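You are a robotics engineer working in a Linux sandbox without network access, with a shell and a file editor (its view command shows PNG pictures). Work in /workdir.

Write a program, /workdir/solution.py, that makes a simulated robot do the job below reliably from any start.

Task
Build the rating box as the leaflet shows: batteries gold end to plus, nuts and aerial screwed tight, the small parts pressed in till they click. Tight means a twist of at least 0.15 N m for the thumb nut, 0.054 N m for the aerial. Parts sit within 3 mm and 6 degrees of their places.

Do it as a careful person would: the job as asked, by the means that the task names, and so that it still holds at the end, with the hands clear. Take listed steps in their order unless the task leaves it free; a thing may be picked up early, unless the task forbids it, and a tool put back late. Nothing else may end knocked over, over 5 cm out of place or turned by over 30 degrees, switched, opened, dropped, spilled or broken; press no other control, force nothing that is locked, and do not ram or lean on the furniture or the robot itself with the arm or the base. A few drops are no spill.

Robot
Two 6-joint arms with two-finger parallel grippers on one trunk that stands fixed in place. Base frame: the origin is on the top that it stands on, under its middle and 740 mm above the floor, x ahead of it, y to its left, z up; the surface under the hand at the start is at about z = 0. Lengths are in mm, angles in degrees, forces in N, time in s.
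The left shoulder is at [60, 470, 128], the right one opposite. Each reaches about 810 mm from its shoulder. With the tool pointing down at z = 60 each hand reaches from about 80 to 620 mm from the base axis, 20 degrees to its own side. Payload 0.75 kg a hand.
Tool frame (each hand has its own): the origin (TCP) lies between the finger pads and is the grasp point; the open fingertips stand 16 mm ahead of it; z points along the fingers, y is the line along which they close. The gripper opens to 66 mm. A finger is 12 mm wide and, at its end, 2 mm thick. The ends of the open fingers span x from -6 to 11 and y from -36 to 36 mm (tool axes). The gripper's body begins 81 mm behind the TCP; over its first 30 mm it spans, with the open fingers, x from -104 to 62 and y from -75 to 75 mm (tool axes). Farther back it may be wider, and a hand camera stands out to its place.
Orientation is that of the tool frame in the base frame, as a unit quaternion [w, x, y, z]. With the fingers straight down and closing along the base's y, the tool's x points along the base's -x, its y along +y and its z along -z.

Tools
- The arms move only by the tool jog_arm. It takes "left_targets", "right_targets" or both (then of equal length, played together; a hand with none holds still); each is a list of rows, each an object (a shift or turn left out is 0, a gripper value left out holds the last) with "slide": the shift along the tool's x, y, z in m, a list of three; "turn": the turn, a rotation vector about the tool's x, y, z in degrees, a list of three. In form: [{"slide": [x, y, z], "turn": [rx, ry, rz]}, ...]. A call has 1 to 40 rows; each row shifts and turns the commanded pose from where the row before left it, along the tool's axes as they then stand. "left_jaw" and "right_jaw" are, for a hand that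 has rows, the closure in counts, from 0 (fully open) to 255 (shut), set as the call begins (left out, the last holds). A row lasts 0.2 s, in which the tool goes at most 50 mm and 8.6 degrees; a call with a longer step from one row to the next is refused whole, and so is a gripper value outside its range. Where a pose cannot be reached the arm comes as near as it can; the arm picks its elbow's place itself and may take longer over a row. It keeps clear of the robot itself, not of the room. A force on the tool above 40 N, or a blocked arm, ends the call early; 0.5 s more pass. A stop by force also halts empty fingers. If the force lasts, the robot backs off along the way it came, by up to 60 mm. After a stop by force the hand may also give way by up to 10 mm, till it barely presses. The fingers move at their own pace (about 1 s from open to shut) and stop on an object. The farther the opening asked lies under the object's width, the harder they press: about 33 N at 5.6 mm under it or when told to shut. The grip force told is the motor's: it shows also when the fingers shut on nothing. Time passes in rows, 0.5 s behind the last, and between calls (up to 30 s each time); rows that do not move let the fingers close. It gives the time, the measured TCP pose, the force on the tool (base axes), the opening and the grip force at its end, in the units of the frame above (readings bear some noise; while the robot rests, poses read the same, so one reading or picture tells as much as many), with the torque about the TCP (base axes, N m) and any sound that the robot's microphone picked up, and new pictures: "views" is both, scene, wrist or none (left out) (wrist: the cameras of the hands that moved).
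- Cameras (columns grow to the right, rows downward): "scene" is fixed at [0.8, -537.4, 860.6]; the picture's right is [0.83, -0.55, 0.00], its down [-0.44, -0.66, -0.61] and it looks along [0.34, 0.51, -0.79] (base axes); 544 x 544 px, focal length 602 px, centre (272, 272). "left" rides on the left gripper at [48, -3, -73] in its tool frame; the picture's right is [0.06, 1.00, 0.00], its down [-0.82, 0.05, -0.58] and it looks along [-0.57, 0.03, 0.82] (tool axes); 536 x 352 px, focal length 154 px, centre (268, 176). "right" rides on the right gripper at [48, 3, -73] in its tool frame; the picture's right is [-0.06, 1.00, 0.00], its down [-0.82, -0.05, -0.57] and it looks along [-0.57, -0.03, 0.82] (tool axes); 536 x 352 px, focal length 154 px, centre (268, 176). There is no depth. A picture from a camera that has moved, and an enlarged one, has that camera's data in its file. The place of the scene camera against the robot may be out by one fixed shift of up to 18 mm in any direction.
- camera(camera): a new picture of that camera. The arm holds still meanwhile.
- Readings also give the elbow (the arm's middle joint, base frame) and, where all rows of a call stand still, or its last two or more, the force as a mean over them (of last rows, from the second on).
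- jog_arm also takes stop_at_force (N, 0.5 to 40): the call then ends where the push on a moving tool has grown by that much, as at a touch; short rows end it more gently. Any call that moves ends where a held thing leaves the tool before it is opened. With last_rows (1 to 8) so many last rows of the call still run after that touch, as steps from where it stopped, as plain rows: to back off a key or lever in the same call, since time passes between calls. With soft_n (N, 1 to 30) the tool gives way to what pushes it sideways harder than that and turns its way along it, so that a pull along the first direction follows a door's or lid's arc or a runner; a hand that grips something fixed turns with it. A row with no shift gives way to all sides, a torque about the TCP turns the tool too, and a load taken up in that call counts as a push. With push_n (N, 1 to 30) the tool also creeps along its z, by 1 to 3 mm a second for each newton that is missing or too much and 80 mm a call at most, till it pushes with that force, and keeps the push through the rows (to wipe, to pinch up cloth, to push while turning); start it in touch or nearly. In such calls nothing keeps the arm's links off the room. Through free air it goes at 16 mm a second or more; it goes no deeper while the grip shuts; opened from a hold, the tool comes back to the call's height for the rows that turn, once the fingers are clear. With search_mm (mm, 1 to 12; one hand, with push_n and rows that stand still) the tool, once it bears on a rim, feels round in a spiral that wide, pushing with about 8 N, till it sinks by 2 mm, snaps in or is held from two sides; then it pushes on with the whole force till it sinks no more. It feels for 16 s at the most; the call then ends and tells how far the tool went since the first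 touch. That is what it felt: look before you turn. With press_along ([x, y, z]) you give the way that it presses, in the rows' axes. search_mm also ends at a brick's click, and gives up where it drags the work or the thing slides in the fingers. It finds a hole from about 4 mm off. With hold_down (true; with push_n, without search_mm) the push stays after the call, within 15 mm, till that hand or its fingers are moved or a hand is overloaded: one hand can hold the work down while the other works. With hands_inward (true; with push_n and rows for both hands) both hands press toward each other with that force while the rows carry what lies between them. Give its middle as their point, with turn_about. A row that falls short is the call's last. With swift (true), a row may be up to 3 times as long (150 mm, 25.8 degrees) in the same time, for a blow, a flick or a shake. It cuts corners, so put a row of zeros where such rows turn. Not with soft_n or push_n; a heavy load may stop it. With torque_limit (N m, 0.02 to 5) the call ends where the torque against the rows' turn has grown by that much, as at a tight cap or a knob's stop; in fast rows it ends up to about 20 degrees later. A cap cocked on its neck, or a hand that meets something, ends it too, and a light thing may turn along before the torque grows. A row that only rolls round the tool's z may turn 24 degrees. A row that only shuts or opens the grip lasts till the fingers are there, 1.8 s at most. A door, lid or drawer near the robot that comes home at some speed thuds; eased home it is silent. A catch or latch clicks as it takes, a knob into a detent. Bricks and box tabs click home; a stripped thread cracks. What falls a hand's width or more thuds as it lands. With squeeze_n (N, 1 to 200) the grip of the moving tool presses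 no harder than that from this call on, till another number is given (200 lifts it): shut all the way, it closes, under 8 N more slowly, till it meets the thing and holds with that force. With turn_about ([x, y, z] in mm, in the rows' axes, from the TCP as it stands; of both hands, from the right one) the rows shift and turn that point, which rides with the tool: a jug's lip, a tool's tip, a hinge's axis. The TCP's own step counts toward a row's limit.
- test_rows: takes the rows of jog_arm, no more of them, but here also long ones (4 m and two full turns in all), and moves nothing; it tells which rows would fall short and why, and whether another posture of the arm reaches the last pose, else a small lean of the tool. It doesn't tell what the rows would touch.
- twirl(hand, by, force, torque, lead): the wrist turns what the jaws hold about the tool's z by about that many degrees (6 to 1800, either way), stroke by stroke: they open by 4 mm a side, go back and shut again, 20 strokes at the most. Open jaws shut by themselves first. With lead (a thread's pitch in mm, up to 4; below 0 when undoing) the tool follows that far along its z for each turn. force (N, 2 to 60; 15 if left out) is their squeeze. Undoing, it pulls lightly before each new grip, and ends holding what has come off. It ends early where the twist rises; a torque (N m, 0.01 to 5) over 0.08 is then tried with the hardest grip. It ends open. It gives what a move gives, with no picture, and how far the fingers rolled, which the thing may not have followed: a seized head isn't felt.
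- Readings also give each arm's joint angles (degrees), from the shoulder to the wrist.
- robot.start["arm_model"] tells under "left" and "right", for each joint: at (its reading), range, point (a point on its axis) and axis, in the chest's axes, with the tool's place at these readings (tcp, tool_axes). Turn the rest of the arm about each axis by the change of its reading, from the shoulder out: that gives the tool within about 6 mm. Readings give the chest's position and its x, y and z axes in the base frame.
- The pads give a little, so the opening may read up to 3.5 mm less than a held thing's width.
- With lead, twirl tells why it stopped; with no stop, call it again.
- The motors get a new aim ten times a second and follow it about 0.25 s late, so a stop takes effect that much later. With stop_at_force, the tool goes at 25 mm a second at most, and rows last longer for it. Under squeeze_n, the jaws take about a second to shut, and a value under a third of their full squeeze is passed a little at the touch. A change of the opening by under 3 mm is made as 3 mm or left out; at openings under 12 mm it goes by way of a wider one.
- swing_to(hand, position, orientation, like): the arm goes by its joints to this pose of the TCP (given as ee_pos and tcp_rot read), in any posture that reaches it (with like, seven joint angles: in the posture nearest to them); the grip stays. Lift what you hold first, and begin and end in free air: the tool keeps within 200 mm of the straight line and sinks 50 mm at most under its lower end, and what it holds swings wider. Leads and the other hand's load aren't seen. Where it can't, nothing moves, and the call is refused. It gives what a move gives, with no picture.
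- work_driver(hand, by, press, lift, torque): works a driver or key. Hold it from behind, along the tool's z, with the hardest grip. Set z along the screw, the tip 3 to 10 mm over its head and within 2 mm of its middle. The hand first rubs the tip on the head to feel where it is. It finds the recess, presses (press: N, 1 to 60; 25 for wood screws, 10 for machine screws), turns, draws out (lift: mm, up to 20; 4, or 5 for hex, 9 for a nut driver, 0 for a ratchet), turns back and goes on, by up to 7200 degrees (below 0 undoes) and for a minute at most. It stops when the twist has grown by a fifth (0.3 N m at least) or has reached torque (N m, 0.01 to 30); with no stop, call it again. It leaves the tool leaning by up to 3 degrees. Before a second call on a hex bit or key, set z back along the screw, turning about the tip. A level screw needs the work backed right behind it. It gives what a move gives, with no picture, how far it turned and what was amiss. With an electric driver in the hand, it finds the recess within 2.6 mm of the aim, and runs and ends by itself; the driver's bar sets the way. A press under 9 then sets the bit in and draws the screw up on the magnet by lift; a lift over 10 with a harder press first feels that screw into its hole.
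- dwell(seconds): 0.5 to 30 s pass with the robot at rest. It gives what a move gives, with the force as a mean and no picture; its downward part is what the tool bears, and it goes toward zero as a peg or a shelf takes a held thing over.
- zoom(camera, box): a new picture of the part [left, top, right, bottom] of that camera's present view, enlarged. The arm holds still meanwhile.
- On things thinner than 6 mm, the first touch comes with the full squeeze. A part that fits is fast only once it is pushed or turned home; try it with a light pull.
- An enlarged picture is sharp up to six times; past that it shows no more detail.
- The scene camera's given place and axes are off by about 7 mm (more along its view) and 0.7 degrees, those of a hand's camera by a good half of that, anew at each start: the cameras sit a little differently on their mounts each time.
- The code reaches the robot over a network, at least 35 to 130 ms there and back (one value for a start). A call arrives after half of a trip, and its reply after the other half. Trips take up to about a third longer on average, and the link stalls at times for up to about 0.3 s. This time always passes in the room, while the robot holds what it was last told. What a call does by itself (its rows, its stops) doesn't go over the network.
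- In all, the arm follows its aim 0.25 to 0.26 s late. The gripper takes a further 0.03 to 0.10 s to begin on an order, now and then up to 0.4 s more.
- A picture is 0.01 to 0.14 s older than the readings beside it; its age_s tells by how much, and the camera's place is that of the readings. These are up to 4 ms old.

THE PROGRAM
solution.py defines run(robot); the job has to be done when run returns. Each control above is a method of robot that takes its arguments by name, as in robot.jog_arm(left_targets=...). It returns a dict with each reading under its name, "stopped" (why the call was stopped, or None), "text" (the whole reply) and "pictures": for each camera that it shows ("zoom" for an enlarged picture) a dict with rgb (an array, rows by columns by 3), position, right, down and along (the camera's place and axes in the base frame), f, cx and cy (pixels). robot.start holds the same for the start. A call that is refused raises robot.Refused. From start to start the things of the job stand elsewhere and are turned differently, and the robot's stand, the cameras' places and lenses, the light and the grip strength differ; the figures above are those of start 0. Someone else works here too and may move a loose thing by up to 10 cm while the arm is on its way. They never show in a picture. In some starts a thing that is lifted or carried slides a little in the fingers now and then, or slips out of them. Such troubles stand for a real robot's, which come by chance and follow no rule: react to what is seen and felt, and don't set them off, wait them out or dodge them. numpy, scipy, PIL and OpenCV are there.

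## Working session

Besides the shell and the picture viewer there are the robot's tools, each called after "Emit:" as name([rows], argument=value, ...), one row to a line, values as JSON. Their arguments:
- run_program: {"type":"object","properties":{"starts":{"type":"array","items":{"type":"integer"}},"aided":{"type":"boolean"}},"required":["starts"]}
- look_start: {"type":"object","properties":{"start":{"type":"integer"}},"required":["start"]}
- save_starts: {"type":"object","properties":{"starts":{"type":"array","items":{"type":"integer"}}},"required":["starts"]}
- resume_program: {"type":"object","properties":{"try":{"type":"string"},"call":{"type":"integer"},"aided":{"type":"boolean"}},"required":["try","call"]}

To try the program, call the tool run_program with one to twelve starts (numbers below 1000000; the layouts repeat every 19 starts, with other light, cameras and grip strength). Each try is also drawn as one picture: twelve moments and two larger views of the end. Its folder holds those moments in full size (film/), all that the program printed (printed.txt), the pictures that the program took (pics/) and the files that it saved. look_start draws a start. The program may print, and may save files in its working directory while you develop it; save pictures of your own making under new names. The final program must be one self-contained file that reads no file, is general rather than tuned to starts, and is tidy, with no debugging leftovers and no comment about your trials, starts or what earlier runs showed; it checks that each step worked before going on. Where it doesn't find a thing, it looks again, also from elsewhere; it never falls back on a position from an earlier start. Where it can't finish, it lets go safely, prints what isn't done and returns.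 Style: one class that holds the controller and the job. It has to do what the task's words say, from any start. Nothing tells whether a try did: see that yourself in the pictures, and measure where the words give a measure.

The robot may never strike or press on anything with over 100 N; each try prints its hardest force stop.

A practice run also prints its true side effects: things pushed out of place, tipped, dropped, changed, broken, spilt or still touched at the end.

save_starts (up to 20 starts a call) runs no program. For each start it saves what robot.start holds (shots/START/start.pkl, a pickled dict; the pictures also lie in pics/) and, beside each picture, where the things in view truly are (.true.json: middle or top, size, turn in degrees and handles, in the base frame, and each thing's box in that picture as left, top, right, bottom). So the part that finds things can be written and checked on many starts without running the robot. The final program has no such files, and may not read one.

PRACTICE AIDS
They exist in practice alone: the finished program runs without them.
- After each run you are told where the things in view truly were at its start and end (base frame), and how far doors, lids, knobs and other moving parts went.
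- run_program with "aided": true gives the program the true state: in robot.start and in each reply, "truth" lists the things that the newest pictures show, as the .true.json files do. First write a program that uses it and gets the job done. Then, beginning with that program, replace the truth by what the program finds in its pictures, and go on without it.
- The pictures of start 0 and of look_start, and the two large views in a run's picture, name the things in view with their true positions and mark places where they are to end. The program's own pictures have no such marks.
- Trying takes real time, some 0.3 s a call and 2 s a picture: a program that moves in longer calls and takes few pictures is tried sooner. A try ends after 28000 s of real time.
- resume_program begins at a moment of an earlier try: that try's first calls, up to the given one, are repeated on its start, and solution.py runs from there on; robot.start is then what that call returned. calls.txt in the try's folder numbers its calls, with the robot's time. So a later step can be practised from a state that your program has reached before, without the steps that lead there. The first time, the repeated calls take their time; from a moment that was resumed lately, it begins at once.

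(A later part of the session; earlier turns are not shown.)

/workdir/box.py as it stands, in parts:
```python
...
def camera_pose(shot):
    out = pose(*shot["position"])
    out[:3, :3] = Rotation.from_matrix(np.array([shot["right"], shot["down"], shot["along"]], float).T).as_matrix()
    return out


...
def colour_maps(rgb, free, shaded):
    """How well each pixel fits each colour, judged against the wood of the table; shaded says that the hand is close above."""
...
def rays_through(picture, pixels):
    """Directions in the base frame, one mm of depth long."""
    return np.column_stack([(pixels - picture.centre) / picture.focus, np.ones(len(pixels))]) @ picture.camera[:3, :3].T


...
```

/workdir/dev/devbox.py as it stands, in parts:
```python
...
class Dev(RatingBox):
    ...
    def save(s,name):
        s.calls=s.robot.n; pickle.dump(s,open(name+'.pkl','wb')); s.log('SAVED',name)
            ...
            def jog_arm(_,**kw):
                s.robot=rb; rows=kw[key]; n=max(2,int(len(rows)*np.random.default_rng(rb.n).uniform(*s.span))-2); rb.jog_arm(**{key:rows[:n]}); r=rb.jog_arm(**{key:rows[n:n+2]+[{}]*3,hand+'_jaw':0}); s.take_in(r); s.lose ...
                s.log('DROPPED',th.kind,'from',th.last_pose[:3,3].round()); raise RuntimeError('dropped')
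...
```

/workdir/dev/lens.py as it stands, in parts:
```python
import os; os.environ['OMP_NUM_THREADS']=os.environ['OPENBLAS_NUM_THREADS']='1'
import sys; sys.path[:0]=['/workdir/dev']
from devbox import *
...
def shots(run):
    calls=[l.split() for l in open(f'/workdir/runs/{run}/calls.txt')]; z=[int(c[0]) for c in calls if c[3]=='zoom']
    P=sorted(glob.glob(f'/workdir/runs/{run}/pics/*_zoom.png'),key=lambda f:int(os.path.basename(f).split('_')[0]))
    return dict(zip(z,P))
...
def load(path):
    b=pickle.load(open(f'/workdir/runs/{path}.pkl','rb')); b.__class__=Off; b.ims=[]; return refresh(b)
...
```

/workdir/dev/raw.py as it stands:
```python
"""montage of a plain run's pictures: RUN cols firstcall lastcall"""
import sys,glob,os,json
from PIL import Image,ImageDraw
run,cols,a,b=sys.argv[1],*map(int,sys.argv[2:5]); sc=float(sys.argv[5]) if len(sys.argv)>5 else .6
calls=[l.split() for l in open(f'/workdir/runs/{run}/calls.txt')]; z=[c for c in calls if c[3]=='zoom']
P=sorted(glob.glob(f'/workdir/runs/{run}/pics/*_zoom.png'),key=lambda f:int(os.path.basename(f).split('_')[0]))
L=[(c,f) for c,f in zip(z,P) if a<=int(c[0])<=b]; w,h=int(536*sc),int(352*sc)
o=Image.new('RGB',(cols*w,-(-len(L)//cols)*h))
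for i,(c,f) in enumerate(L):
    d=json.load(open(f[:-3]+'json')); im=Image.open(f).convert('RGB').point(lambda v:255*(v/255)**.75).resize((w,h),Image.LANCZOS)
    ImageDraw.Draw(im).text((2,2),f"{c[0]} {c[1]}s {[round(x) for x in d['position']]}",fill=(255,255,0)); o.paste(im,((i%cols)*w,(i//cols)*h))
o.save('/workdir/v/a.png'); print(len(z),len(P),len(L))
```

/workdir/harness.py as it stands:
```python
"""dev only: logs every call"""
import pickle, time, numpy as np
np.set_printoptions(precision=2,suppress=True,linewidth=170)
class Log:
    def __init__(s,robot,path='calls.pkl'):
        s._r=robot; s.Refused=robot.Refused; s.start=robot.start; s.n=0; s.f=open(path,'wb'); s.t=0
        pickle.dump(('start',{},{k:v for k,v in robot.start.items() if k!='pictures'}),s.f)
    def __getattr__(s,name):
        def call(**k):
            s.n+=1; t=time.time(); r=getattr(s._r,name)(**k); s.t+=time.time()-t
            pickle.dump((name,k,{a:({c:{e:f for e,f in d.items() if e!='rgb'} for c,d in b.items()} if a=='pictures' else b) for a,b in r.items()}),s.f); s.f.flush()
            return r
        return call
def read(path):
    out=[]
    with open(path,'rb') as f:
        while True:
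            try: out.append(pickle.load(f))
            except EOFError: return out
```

Emit:
resume_program(try="072_start109", call=752, aided=true)

```text
start 109: the program ran to its end; ended at 1760 s after 6 calls; force stops 0; side effects: none; picture: runs/073_start109/film.png
truly, at the start (base frame, mm): rating box chassis middle [362.0, 137.0, 33.0], turned -88.0 degrees; circuit board middle [207.0, 428.0, 22.0], turned -95.0 degrees; rating box hood middle [485.0, 165.0, 28.0], turned 89.0 degrees; battery middle [426.0, 419.0, 15.0], turned -119.0 degrees; battery middle [470.0, 395.0, 15.0], turned -119.0 degrees; radio module middle [191.0, 107.0, 8.0], turned 126.0 degrees; buzzer middle [109.0, 41.0, 8.0], turned -12.0 degrees; thumb nut middle [85.0, 182.0, 9.0], turned -146.0 degrees; thumb nut middle [250.0, 17.0, 9.0], turned -140.0 degrees; red push button middle [208.0, -289.0, 12.0], turned -73.0 degrees; orange push button middle [384.0, -112.0, 12.0], turned 6.0 degrees; yellow push button middle [538.0, -166.0, 12.0], turned -146.0 degrees; green push button middle [466.0, -160.0, 12.0], turned -98.0 degrees; blue push button middle [326.0, -80.0, 12.0], turned 165.0 degrees; volume knob middle [105.0, -61.0, 9.0], turned 140.0 degrees; lamp lens middle [273.0, -51.0, 10.0], turned 105.0 degrees
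truly, at the end (base frame, mm): rating box chassis middle [340.0, 126.0, 33.0], turned -83.0 degrees; rating box hood middle [340.0, 125.0, 38.0], turned -83.0 degrees; thumb nut middle [321.0, 277.0, 62.0], turned -38.0 degrees; thumb nut middle [359.0, -25.0, 62.0], turned -70.0 degrees; red push button middle [334.0, 199.0, 54.0], turned -26.0 degrees; orange push button middle [339.0, 164.0, 54.0], turned -19.0 degrees; yellow push button middle [343.0, 130.0, 54.0], turned -149.0 degrees; green push button middle [348.0, 95.0, 54.0], turned -17.0 degrees; blue push button middle [352.0, 60.0, 54.0], turned 165.0 degrees; volume knob middle [330.0, 238.0, 62.0], turned 177.0 degrees; lamp lens middle [356.0, 28.0, 58.0], turned 142.0 degrees; aerial middle [423.0, 99.0, 8.0], turned -149.0 degrees; aerial holder middle [258.0, -152.0, 6.0], turned -88.0 degrees; module holder middle [255.0, 250.0, 6.0], turned -90.0 degrees; rating box leaflet middle [670.0, 137.0, 133.0], turned -91.0 degrees; cell cradle middle [445.0, 408.0, 5.0], turned -119.0 degrees
start {'left_ee_pos': [366.7, 15.3, 105.1], 'left_tcp_rot': [0.0, 0.379, 0.924, -0.049], 'left_wrist_force': [0.3, -1.8, 0.6], 'left_wrist_torque': [0.0, 0.05, 0.04], 'left_opening': 13.9, 'left_grip_force': 26.8, 'left_joint angles': [54.3, 40.0, 0.0, 53.0, 4.8, 84.1, 9.2]} None None
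    [('rating box chassis', [340.0, 126.0, 33.0], 0, -83.0)]
[('rating box chassis', [340.0, 126.0, 33.0], 0, -83.0)]
open {'left_ee_pos': [366.4, 16.0, 104.5], 'left_tcp_rot': [-0.001, 0.381, 0.923, -0.048], 'left_wrist_force': [1.3, -0.1, 0.6], 'left_mean force': [-0.61, 0.5, 0.33], 'left_wrist_torque': [0.05, 0.01, -0.03], 'left_opening': 22.9, 'left_grip_force': 0.1, 'left_joint angles': [54.3, 40.0, 0.0, 53.1, 4.8, 84.2, 8.9]} None None
    [('rating box chassis', [340.0, 126.0, 33.0], 0, -83.0)]
back {'left_ee_pos': [366.1, 15.9, 104.4], 'left_tcp_rot': [-0.019, 0.016, 0.999, -0.044], 'left_wrist_force': [-1.8, 2.6, -1.0], 'left_wrist_torque': [-0.06, 0.01, -0.01], 'left_opening': 22.9, 'left_grip_force': 0.0, 'left_joint angles': [54.3, 40.0, 0.0, 53.1, 4.8, 84.2, 52.1]} None None
    [('rating box chassis', [340.0, 126.0, 33.0], 0, -83.0)]
back {'left_ee_pos': [366.6, 15.3, 103.5], 'left_tcp_rot': [-0.034, -0.362, 0.931, -0.035], 'left_wrist_force': [-0.1, -0.2, 0.8], 'left_wrist_torque': [0.0, 0.0, -0.02], 'left_opening': 22.9, 'left_grip_force': 0.1, 'left_joint angles': [54.3, 40.0, 0.0, 53.3, 4.9, 83.8, 96.3]} None None
    [('rating box chassis', [340.0, 126.0, 33.0], 0, -83.0)]
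back {'left_ee_pos': [366.2, 16.1, 103.4], 'left_tcp_rot': [-0.044, -0.684, 0.728, -0.018], 'left_wrist_force': [-1.9, 1.5, 0.4], 'left_wrist_torque': [-0.02, -0.05, 0.0], 'left_opening': 22.9, 'left_grip_force': 0.1, 'left_joint angles': [54.3, 40.0, 0.0, 53.3, 4.8, 84.0, 140.3]} None None
    [('rating box chassis', [340.0, 126.0, 33.0], 0, -83.0)]
back {'left_ee_pos': [365.7, 15.9, 103.4], 'left_tcp_rot': [0.049, 0.87, -0.491, 0.002], 'left_wrist_force': [-2.0, 2.8, -0.1], 'left_wrist_torque': [0.01, -0.03, -0.05], 'left_opening': 22.9, 'left_grip_force': 0.0, 'left_joint angles': [54.3, 40.0, 0.0, 53.3, 4.9, 84.0, 174.9]} None None
    [('rating box chassis', [340.0, 126.0, 33.0], 0, -83.0)]
```

```bash
cd /workdir; ls runs/073_start109/pics; python - <<'E'
import glob,os
from PIL import Image
P=sorted(glob.glob('runs/073_start109/pics/*.png')); P=[p for p in P if 'zoom' in p or 'left' in p]
o=Image.new('RGB',(3*480,2*400))
for i,p in enumerate(P[-6:]):
    im=Image.open(p).convert('RGB').point(lambda v:255*(v/255)**.65)
    im=im.crop((148,20,388,220)) if 'left' in p else im.crop((28,0,508,352))
    o.paste(im.resize((480,400),Image.LANCZOS),(i%3*480,i//3*400))
o.save('v/a.png')
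E
```

```text
816_zoom.json
816_zoom.png
817_left.json
817_left.png
818_left.json
818_left.png
819_left.json
819_left.png
820_left.json
820_left.png
821_left.json
821_left.png
```

View /workdir/v/a.png

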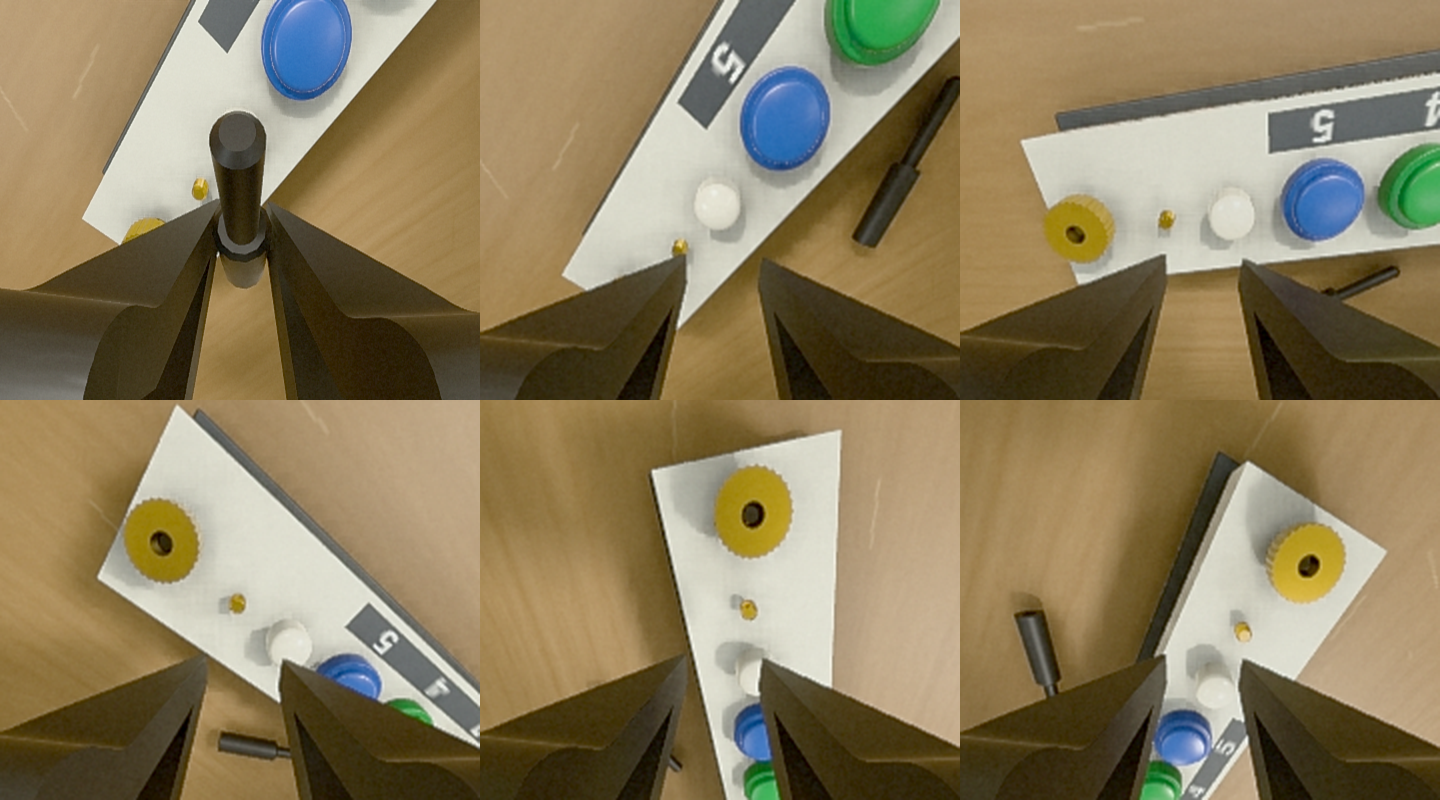

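```bash
cd /workdir; cat > /tmp/n.py <<'E'
import sys; sys.path[:0]=['/workdir/dev']
from lens import *
def nuts(run,a,b):
    S=shots(run)
    for c in S:
        if not a<=c<=b: continue
        f=S[c]; d=json.load(open(f[:-3]+'json')); rgb=np.array(Image.open(f).convert('RGB')).astype(np.float32)
        p=SimpleNamespace(camera=camera_pose(d),focus=d['f'],centre=np.array([d['cx'],d['cy']]))
        M=colour_maps(cv2.GaussianBlur(rgb,(0,0),1),np.ones(rgb.shape[:2],bool),True); out=[]
        for name,z in (('brass',68),('blue',63)):
            n,l,st,ce=cv2.connectedComponentsWithStats((M[COLOURS.index(name)]>.5).astype(np.uint8))
            for i in range(1,n):
                r=rays_through(p,ce[i][None])[0]; t=(z-p.camera[2,3])/r[2]; 
                if t>0 and 200<st[i,4]*(t/p.focus)**2<900: out.append((name,(p.camera[:3,3]+t*r)[:2].round().tolist()))
        print(c,np.round(d['position']),np.round(d['along'],2),out)
nuts(sys.argv[1],*map(int,sys.argv[2:4]))
E
python /tmp/n.py 072_start109 690 778; python dev/raw.py 069_start90 5 730 830 0.55
```

```text
697 [194. 295. 336.] [ 0.56  0.   -0.83] [('brass', [361.0, 341.0]), ('brass', [385.0, 439.0])]
699 [356.  80. 187.] [ 0.05 -0.63 -0.78] [('brass', [363.0, -25.0]), ('blue', [359.0, 67.0])]
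701 [360.  86. 156.] [ 0.06 -0.62 -0.78] [('blue', [360.0, 69.0])]
704 [360.  85. 148.] [ 0.05 -0.62 -0.78] [('blue', [361.0, 70.0])]
710 [360.  85. 170.] [ 0.03 -0.61 -0.79] [('brass', [322.0, -27.0]), ('brass', [364.0, -26.0]), ('blue', [361.0, 66.0])]
713 [ 229. -214.  152.] [ 0.34  0.49 -0.8 ] []
715 [ 231. -209.  137.] [ 0.32  0.5  -0.8 ] []
725 [132. -48. 148.] [ 0.12  0.58 -0.8 ] []
736 [132.  43. 153.] [ 0.15 -0.57 -0.81] []
738 [132.  32. 138.] [ 0.2  -0.55 -0.81] []
744 [354. -22. 210.] [ 0.17  0.48 -0.86] [('brass', [361.0, -20.0]), ('brass', [372.0, 35.0]), ('brass', [402.0, 32.0])]
747 [348. -25. 181.] [ 0.18  0.47 -0.86] [('brass', [363.0, -18.0])]
750 [350. -23. 169.] [ 0.18  0.46 -0.87] [('brass', [363.0, -17.0])]
759 [348. -25. 183.] [ 0.18  0.49 -0.86] [('brass', [358.0, -27.0]), ('brass', [363.0, 130.0])]
760 [348. -25. 183.] [ 0.18  0.49 -0.86] [('brass', [357.0, -30.0]), ('brass', [345.0, 44.0]), ('brass', [370.0, 179.0]), ('brass', [759.0, 395.0]), ('brass', [808.0, 439.0])]
763 [342. -39. 236.] [ 0.18  0.49 -0.85] [('brass', [355.0, -32.0]), ('brass', [347.0, 81.0]), ('brass', [421.0, 43.0]), ('brass', [331.0, 105.0])]
765 [364.  -4. 244.] [-0.07  0.36 -0.93] [('brass', [355.0, -35.0]), ('brass', [279.0, 48.0]), ('blue', [345.0, 53.0])]
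768 [291. -81. 193.] [ 0.5   0.78 -0.37] [('brass', [354.0, -21.0]), ('blue', [350.0, 66.0])]
771 [203. 113. 341.] [ 0.53 -0.   -0.85] [('brass', [303.0, 257.0]), ('brass', [323.0, 115.0]), ('blue', [334.0, 47.0])]
774 [ 201. -115.  341.] [ 0.57 -0.03 -0.82] [('blue', [344.0, 72.0])]
777 [238. 110. 310.] [ 0.85  0.01 -0.53] [('brass', [324.0, 116.0]), ('brass', [349.0, -41.0]), ('blue', [337.0, 48.0])]
163 163 20
```

View /workdir/v/a.png

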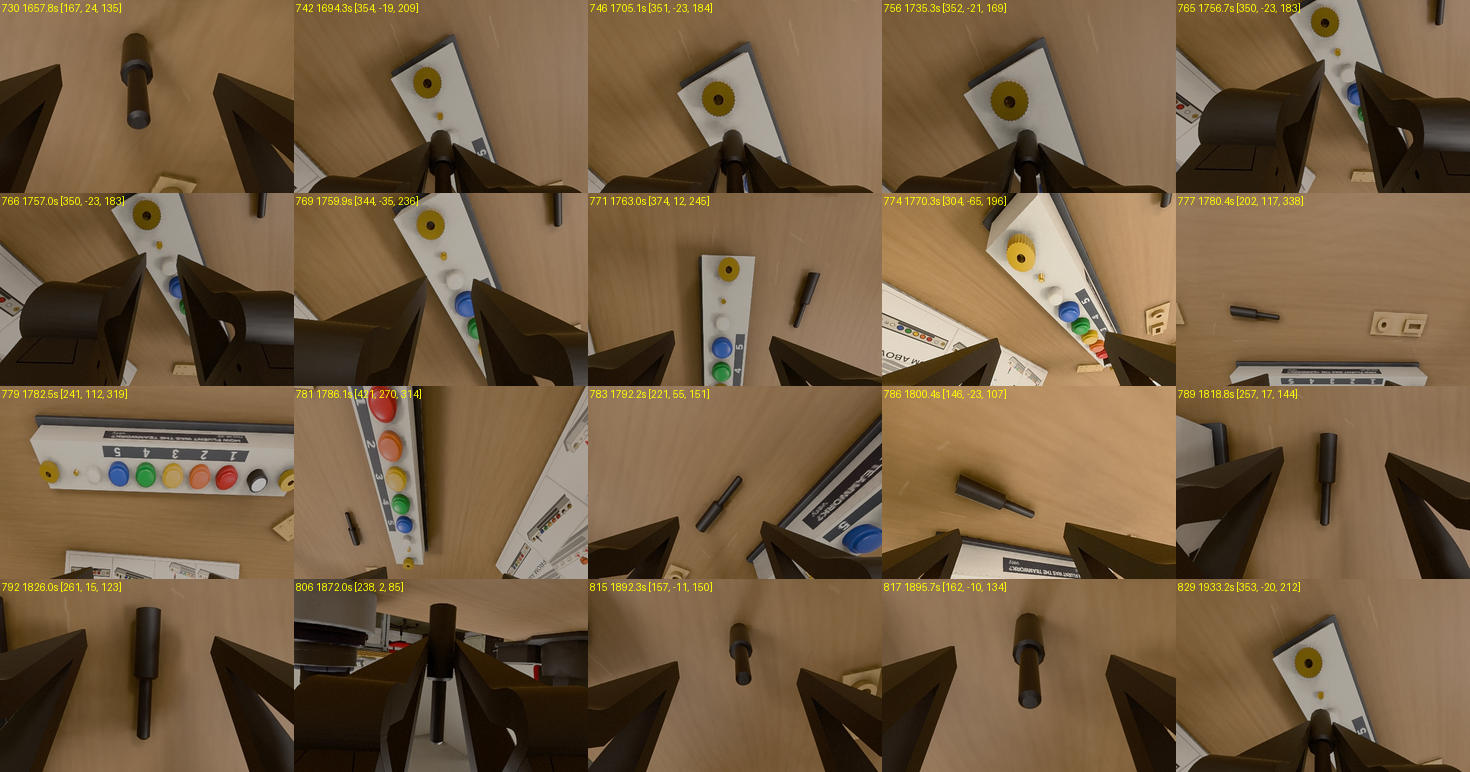

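```bash
cd /workdir; cat > solution.py <<'E'
import sys; sys.path[:0]=['/workdir/dev']
from devbox import *
def show(tag,r):
    print(tag,[r[k] for k in r if k.startswith('left_') and 'elbow' not in k and 'rot' not in k and 'mean' not in k],r.get('stopped'),r.get('heard'),[(t['name'][-7:],t['centre'],t['tilt'],t['yaw']) for t in r.get('truth',[]) if t['name'] in('aerial','rating box chassis')])
def run(robot):
    show('start',robot.start); print([robot.start[k] for k in robot.start if k.startswith('right_')][:1])
    show('shut',robot.jog_arm(left_targets=[{}]*2,left_jaw=255,views='both'))
    for i in range(6): show('roll',robot.jog_arm(left_targets=[{'turn':[0,0,110/19]}]*3,left_jaw=255,torque_limit=0.068,views='both'))
E
```

```text
(no output)
```

Emit:
resume_program(try="072_start109", call=751, aided=true)

```text
start 109: the program ran to its end; ended at 1757 s after 7 calls; force stops 0; side effects: rating aerial is still touched; picture: runs/074_start109/film.png
truly, at the start (base frame, mm): rating box chassis middle [362.0, 137.0, 33.0], turned -88.0 degrees; circuit board middle [207.0, 428.0, 22.0], turned -95.0 degrees; rating box hood middle [485.0, 165.0, 28.0], turned 89.0 degrees; battery middle [426.0, 419.0, 15.0], turned -119.0 degrees; battery middle [470.0, 395.0, 15.0], turned -119.0 degrees; radio module middle [191.0, 107.0, 8.0], turned 126.0 degrees; buzzer middle [109.0, 41.0, 8.0], turned -12.0 degrees; thumb nut middle [85.0, 182.0, 9.0], turned -146.0 degrees; thumb nut middle [250.0, 17.0, 9.0], turned -140.0 degrees; red push button middle [208.0, -289.0, 12.0], turned -73.0 degrees; orange push button middle [384.0, -112.0, 12.0], turned 6.0 degrees; yellow push button middle [538.0, -166.0, 12.0], turned -146.0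 degrees; green push button middle [466.0, -160.0, 12.0], turned -98.0 degrees; blue push button middle [326.0, -80.0, 12.0], turned 165.0 degrees; volume knob middle [105.0, -61.0, 9.0], turned 140.0 degrees; lamp lens middle [273.0, -51.0, 10.0], turned 105.0 degrees
truly, at the end (base frame, mm): rating box chassis middle [357.0, 138.0, 33.0], turned -87.0 degrees; rating box hood middle [357.0, 138.0, 37.0], turned -87.0 degrees; thumb nut middle [349.0, 290.0, 62.0], turned -87.0 degrees; thumb nut middle [364.0, -14.0, 62.0], turned -80.0 degrees; red push button middle [357.0, 212.0, 54.0], turned -31.0 degrees; orange push button middle [359.0, 177.0, 54.0], turned -23.0 degrees; yellow push button middle [360.0, 142.0, 54.0], turned -153.0 degrees; green push button middle [362.0, 107.0, 54.0], turned -22.0 degrees; blue push button middle [364.0, 72.0, 54.0], turned 160.0 degrees; volume knob middle [355.0, 251.0, 62.0], turned 173.0 degrees; lamp lens middle [365.0, 40.0, 58.0], turned 137.0 degrees; aerial middle [367.0, 20.0, 98.0], turned -133.0 degrees; aerial holder middle [258.0, -152.0, 6.0], turned -88.0 degrees; module holder middle [255.0, 250.0, 6.0], turned -90.0 degrees; rating box leaflet middle [670.0, 137.0, 133.0], turned -91.0 degrees; cell cradle middle [445.0, 408.0, 5.0], turned -119.0 degrees
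start [[363.6, 14.6, 95.5], [-1.1, 0.0, -1.5], [-0.08, -0.03, 0.02], 13.7, 26.9, [54.5, 40.8, 0.0, 53.3, 4.9, 83.9, 118.7]] None None [('chassis', [357.0, 138.0, 33.0], 0, -87.0)]
[[228.0, -431.4, 248.4]]
shut [[363.6, 14.6, 95.7], [-0.9, 0.9, -1.9], [-0.02, -0.02, 0.01], 13.7, 26.6, [54.5, 40.8, 0.0, 53.3, 4.9, 84.0, 118.7]] None None [('chassis', [357.0, 138.0, 33.0], 0, -87.0), ('aerial', [366.0, 17.0, 97.0], 0, -30.0)]
roll [[364.1, 14.3, 95.9], [1.3, -2.1, 0.4], [-0.01, 0.02, -0.01], 13.7, 26.8, [54.5, 40.8, 0.0, 53.3, 4.9, 83.9, 101.8]] None None [('chassis', [357.0, 138.0, 33.0], 0, -87.0), ('aerial', [366.0, 17.0, 98.0], 0, -47.0)]
roll [[364.7, 14.4, 97.3], [0.7, -1.4, -0.4], [0.0, 0.03, 0.04], 13.7, 27.1, [54.5, 40.8, 0.0, 53.0, 4.8, 84.1, 84.4]] None None [('chassis', [357.0, 138.0, 33.0], 0, -87.0), ('aerial', [367.0, 17.0, 99.0], 1, -64.0)]
roll [[364.5, 15.1, 97.0], [0.6, -0.7, -0.8], [0.0, 0.0, 0.05], 13.7, 26.8, [54.5, 40.8, 0.0, 53.1, 4.9, 84.1, 67.1]] None None [('chassis', [357.0, 138.0, 33.0], 0, -87.0), ('aerial', [366.0, 18.0, 99.0], 1, -81.0)]
roll [[365.1, 14.4, 97.2], [1.8, -2.7, 0.6], [0.06, 0.02, 0.0], 13.7, 27.0, [54.4, 40.8, 0.0, 53.1, 4.9, 83.9, 49.8]] None None [('chassis', [357.0, 138.0, 33.0], 0, -87.0), ('aerial', [367.0, 18.0, 99.0], 1, -98.0)]
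roll [[364.3, 15.2, 97.1], [-0.1, 1.4, -0.2], [0.01, 0.03, -0.01], 13.7, 26.7, [54.4, 40.7, 0.0, 53.2, 4.9, 84.2, 32.3]] None None [('chassis', [357.0, 138.0, 33.0], 0, -87.0), ('aerial', [367.0, 19.0, 99.0], 1, -116.0)]
roll [[364.3, 15.1, 96.7], [0.1, -0.8, -0.3], [0.01, -0.04, 0.05], 13.7, 26.8, [54.4, 40.7, 0.0, 53.3, 4.9, 84.1, 15.1]] None None [('chassis', [357.0, 138.0, 33.0], 0, -87.0), ('aerial', [367.0, 19.0, 98.0], 2, -133.0)]
```

```bash
cd /workdir; cat > dev/lift.py <<'E'
import glob,re,sys,numpy as np
num=lambda s:[float(x) for x in re.findall(r'-?\d+\.?\d*',s)]
R={'nut':[],'aerial':[]}
for f in sorted(glob.glob(f'/workdir/runs/{sys.argv[1]}/log.txt')):
    kind=None; push=None
    for l in open(f):
        if ' STEP ' in l: kind=l.split()[-1]
        if 'HOVER' in l: pad=num(l.split('pad')[1].split(']')[0]); q=num(l.split(' q ')[1].split(']')[0])
        if 'PUSH' in l and ' off ' in l: push=num(l.split('off')[1].split(']')[0])
        if 'RUNDOWN' in l and push and kind in R:
            z=num(l.split('from z')[1].split('drift')[0])[0]; R[kind].append((round(z-(53+push[2]+{'nut':12.6,'aerial':24}[kind]+pad[2]),1),int(q[1]),int(l.split()[2]))); push=None
for k,v in R.items():
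    v=np.array(v); print(k,len(v),'rise percentiles',np.percentile(v[:,0],[0,10,50,90,100]).round(1),'turned',np.percentile(v[:,2],[0,10,50,90,100]).round())
    print('  top',sorted(map(tuple,v.tolist()))[-6:])
E
python dev/lift.py '0[4-7]*'
```

```text
Traceback (most recent call last):
  File "/workdir/dev/lift.py", line 11, in <module>
    z=num(l.split('from z')[1].split('drift')[0])[0]; R[kind].append((round(z-(53+push[2]+{'nut':12.6,'aerial':24}[kind]+pad[2]),1),int(q[1]),int(l.split()[2]))); push=None
          ~~~~~~~~~~~~~~~~~^^^
IndexError: list index out of range
```

```bash
cd /workdir; sed -i "s/if 'RUNDOWN' in l and push/if 'RUNDOWN' in l and 'from z' in l and push/" dev/lift.py; python dev/lift.py '0[4-7]*'; grep -h RUNDOWN runs/05[27]*/log.txt runs/070*/log.txt | sed 's/\[[^]]*\] from/from/' | awk '{print $NF}' | tr -d ']' | sort -n | awk '{a[NR]=$1} END{print "z drift",a[1],a[int(NR*.1)],a[int(NR/2)],a[int(NR*.9)],a[NR],NR}'
```

```text
nut 82 rise percentiles [-1.1 -0.7  0.4  1.7  6.1] turned [ 155. 1429. 1429. 1430. 1430.]
  top [(2.5, 20.0, 1429.0), (2.6, 38.0, 1429.0), (2.7, 6.0, 1430.0), (3.7, 42.0, 1429.0), (4.0, 38.0, 1429.0), (6.1, 17.0, 1429.0)]
aerial 42 rise percentiles [-3.2 -0.5  0.6  1.7  2.3] turned [ 120. 1084. 1183. 1199. 1209.]
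  top [(1.3, 29.0, 1199.0), (1.8, 29.0, 1177.0), (2.1, 13.0, 1190.0), (2.2, 9.0, 1185.0), (2.2, 17.0, 1184.0), (2.3, -1.0, 1197.0)]
z drift -5.1 -2.1 -1.1 0.2 3.2 141
```

```bash
cd /workdir; cat > /tmp/exp.py <<'E'
import sys; sys.path[:0]=['/workdir/dev']
from devbox import *
def show(tag,r):
    print(tag,r['left_ee_pos'],r['left_wrist_force'],r.get('stopped'),r.get('heard'),[(t['name'][-7:],t['centre'],t['tilt'],t['yaw']) for t in r.get('truth',[]) if t['name'] in('aerial','rating box chassis')])
def run(robot):
    for i in range(LOWER): show('down',robot.jog_arm(left_targets=[{'slide':[0,0,.003]},{}],views='scene'))
    show('stroke',robot.jog_arm(left_targets=[{}]*2+[{'turn':[0,0,110/19]}]*19,left_jaw=255,torque_limit=0.068,views='both'))
E
(cat /tmp/exp.py; echo LOWER=0) > solution.py
```

```text
(no output)
```

Emit:
resume_program(try="072_start109", call=751, aided=true)

```text
start 109: the program ran to its end; ended at 1754 s after 1 calls; force stops 0; side effects: rating aerial is still touched; picture: runs/075_start109/film.png
truly, at the start (base frame, mm): rating box chassis middle [362.0, 137.0, 33.0], turned -88.0 degrees; circuit board middle [207.0, 428.0, 22.0], turned -95.0 degrees; rating box hood middle [485.0, 165.0, 28.0], turned 89.0 degrees; battery middle [426.0, 419.0, 15.0], turned -119.0 degrees; battery middle [470.0, 395.0, 15.0], turned -119.0 degrees; radio module middle [191.0, 107.0, 8.0], turned 126.0 degrees; buzzer middle [109.0, 41.0, 8.0], turned -12.0 degrees; thumb nut middle [85.0, 182.0, 9.0], turned -146.0 degrees; thumb nut middle [250.0, 17.0, 9.0], turned -140.0 degrees; red push button middle [208.0, -289.0, 12.0], turned -73.0 degrees; orange push button middle [384.0, -112.0, 12.0], turned 6.0 degrees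; yellow push button middle [538.0, -166.0, 12.0], turned -146.0 degrees; green push button middle [466.0, -160.0, 12.0], turned -98.0 degrees; blue push button middle [326.0, -80.0, 12.0], turned 165.0 degrees; volume knob middle [105.0, -61.0, 9.0], turned 140.0 degrees; lamp lens middle [273.0, -51.0, 10.0], turned 105.0 degrees
truly, at the end (base frame, mm): rating box chassis middle [356.0, 138.0, 33.0], turned -86.0 degrees; rating box hood middle [356.0, 138.0, 37.0], turned -86.0 degrees; thumb nut middle [345.0, 290.0, 62.0], turned -84.0 degrees; thumb nut middle [367.0, -14.0, 62.0], turned -80.0 degrees; red push button middle [355.0, 212.0, 54.0], turned -30.0 degrees; orange push button middle [358.0, 177.0, 54.0], turned -22.0 degrees; green push button middle [362.0, 107.0, 54.0], turned -21.0 degrees; blue push button middle [365.0, 72.0, 54.0], turned 162.0 degrees; volume knob middle [353.0, 251.0, 62.0], turned 174.0 degrees; lamp lens middle [367.0, 40.0, 58.0], turned 138.0 degrees; aerial middle [367.0, 21.0, 98.0], turned -140.0 degrees; aerial holder middle [258.0, -152.0, 6.0], turned -88.0 degrees; module holder middle [255.0, 250.0, 6.0], turned -90.0 degrees; rating box leaflet middle [670.0, 137.0, 133.0], turned -91.0 degrees; cell cradle middle [445.0, 408.0, 5.0], turned -119.0 degrees; board rest middle [207.0, 428.0, 9.0], turned -95.0 degrees
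stroke [364.7, 15.9, 96.6] [0.9, 0.1, -0.4] None None [('chassis', [356.0, 138.0, 33.0], 0, -86.0), ('aerial', [367.0, 21.0, 98.0], 4, -140.0)]
```

```bash
cd /workdir; (cat /tmp/exp.py; echo LOWER=5) > solution.py
```

```text
(no output)
```

Emit:
resume_program(try="072_start109", call=751, aided=true)

```text
start 109: the program ran to its end; ended at 1761 s after 6 calls; force stops 0; side effects: rating aerial is still touched; picture: runs/076_start109/film.png
truly, at the start (base frame, mm): rating box chassis middle [362.0, 137.0, 33.0], turned -88.0 degrees; circuit board middle [207.0, 428.0, 22.0], turned -95.0 degrees; rating box hood middle [485.0, 165.0, 28.0], turned 89.0 degrees; battery middle [426.0, 419.0, 15.0], turned -119.0 degrees; battery middle [470.0, 395.0, 15.0], turned -119.0 degrees; radio module middle [191.0, 107.0, 8.0], turned 126.0 degrees; buzzer middle [109.0, 41.0, 8.0], turned -12.0 degrees; thumb nut middle [85.0, 182.0, 9.0], turned -146.0 degrees; thumb nut middle [250.0, 17.0, 9.0], turned -140.0 degrees; red push button middle [208.0, -289.0, 12.0], turned -73.0 degrees; orange push button middle [384.0, -112.0, 12.0], turned 6.0 degrees; yellow push button middle [538.0, -166.0, 12.0], turned -146.0 degrees; green push button middle [466.0, -160.0, 12.0], turned -98.0 degrees; blue push button middle [326.0, -80.0, 12.0], turned 165.0 degrees; volume knob middle [105.0, -61.0, 9.0], turned 140.0 degrees; lamp lens middle [273.0, -51.0, 10.0], turned 105.0 degrees
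truly, at the end (base frame, mm): rating box chassis middle [357.0, 138.0, 33.0], turned -87.0 degrees; rating box hood middle [357.0, 138.0, 37.0], turned -87.0 degrees; thumb nut middle [349.0, 290.0, 62.0], turned -87.0 degrees; thumb nut middle [364.0, -14.0, 62.0], turned -81.0 degrees; red push button middle [357.0, 212.0, 54.0], turned -31.0 degrees; orange push button middle [359.0, 177.0, 54.0], turned -23.0 degrees; green push button middle [362.0, 107.0, 54.0], turned -22.0 degrees; blue push button middle [364.0, 72.0, 54.0], turned 160.0 degrees; volume knob middle [355.0, 251.0, 62.0], turned 173.0 degrees; lamp lens middle [365.0, 40.0, 58.0], turned 137.0 degrees; aerial middle [367.0, 16.0, 93.0], turned -140.0 degrees; aerial holder middle [258.0, -152.0, 6.0], turned -88.0 degrees; module holder middle [255.0, 250.0, 6.0], turned -90.0 degrees; rating box leaflet middle [670.0, 137.0, 133.0], turned -91.0 degrees; cell cradle middle [445.0, 408.0, 5.0], turned -119.0 degrees
down [363.7, 14.6, 95.7] [-1.7, 2.1, -1.4] None None [('chassis', [357.0, 138.0, 33.0], 0, -87.0), ('aerial', [366.0, 17.0, 97.0], 0, -30.0)]
down [364.4, 13.7, 95.9] [-1.5, 1.2, -0.6] None None [('chassis', [357.0, 138.0, 33.0], 0, -87.0), ('aerial', [367.0, 16.0, 97.0], 0, -30.0)]
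down [364.5, 13.6, 95.5] [-1.9, 0.5, 2.1] None None [('chassis', [357.0, 138.0, 33.0], 0, -87.0), ('aerial', [367.0, 16.0, 97.0], 0, -30.0)]
down [364.5, 13.7, 92.0] [0.2, -0.3, 6.7] None None [('chassis', [357.0, 138.0, 33.0], 0, -87.0), ('aerial', [367.0, 16.0, 93.0], 0, -29.0)]
down [364.5, 13.7, 92.0] [-1.8, 1.9, 7.8] None None [('chassis', [357.0, 138.0, 33.0], 0, -87.0), ('aerial', [367.0, 16.0, 93.0], 0, -29.0)]
stroke [364.2, 12.1, 91.6] [-2.0, 0.4, 1.0] None None [('chassis', [357.0, 138.0, 33.0], 0, -87.0), ('aerial', [367.0, 16.0, 93.0], 0, -140.0)]
```

```bash
cd /workdir && cp box.py solution.py && cmp box.py /tmp/box_072.py && wc -l box.py && ls && grep -n "def " src/h_handle.py
```

```text
2311 box.py
__pycache__
ba.pkl
ba.py
box.py
build.sh
c1.pkl
c2.pkl
dev
dev.py
fit0.py
geo0.py
harness.py
kd.pkl
kin.py
lg.sh
lib0.py
mont.py
pics
runs
shots
solution.py
src
src_bak10
src_bak11
src_bak5
src_bak6
src_bak7
src_bak8
src_bak9
start0
t1.py
t2.py
t3.py
t4.py
t5.py
t6.py
v
4:    def box_of(self, thing):
7:    def close_look(self, hand, thing, margin):
20:    def sink_to(self, hand, tool):
30:    def clasp(self, hand, thing, within=3.0):
42:    def pick(self, thing, move):
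44:        def over(lift):
71:    def tool_for(self, thing, goal):
75:    def check_grip(self, picture, thing):
89:    def let_go(self, hand, thing, parent, placed, deviations):
102:    def set_down(self, hand, thing, goal):
111:    def receive(self, taker, thing, grip):
113:        def close_in(back, doubt):
134:    def hand_over(self, giver, thing):
167:    def put_aside(self, thing):
175:    def back_away(self, hand):
181:    def offset(self, thing, base, seat):
187:    def measure_base(self, picture, base):
197:    def rehearse(self, thing, move):
211:    def recall(self):
219:    def sight(self, hand, thing, base, seat):
228:    def hover(self, hand, thing, base, seat, within, aside=(0, 0)):
233:    def gauge(self, hand, thing, base, seat):
242:    def push_in(self, hand, thing, base, seat, search):
249:        def measure(limit):
267:    def insert(self, hand, thing, base, seat):
288:    def inspect(self, hand, thing, base, seat):
305:    def thumb(self, hand, thing, force):
320:    def secure(self, hand, thing, base, seat):
339:    def look_over(self, thing):
351:    def roll_range(self, hand):
361:    def run_down(self, hand, thing, opening, by):
379:    def tighten(self, hand, thing, opening):
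381:        def felt_after_step(jaws):
394:    def screw(self, hand, thing, base, seat, height):
424:    def come_back(self, hand, thing, base, seat, grip):
```

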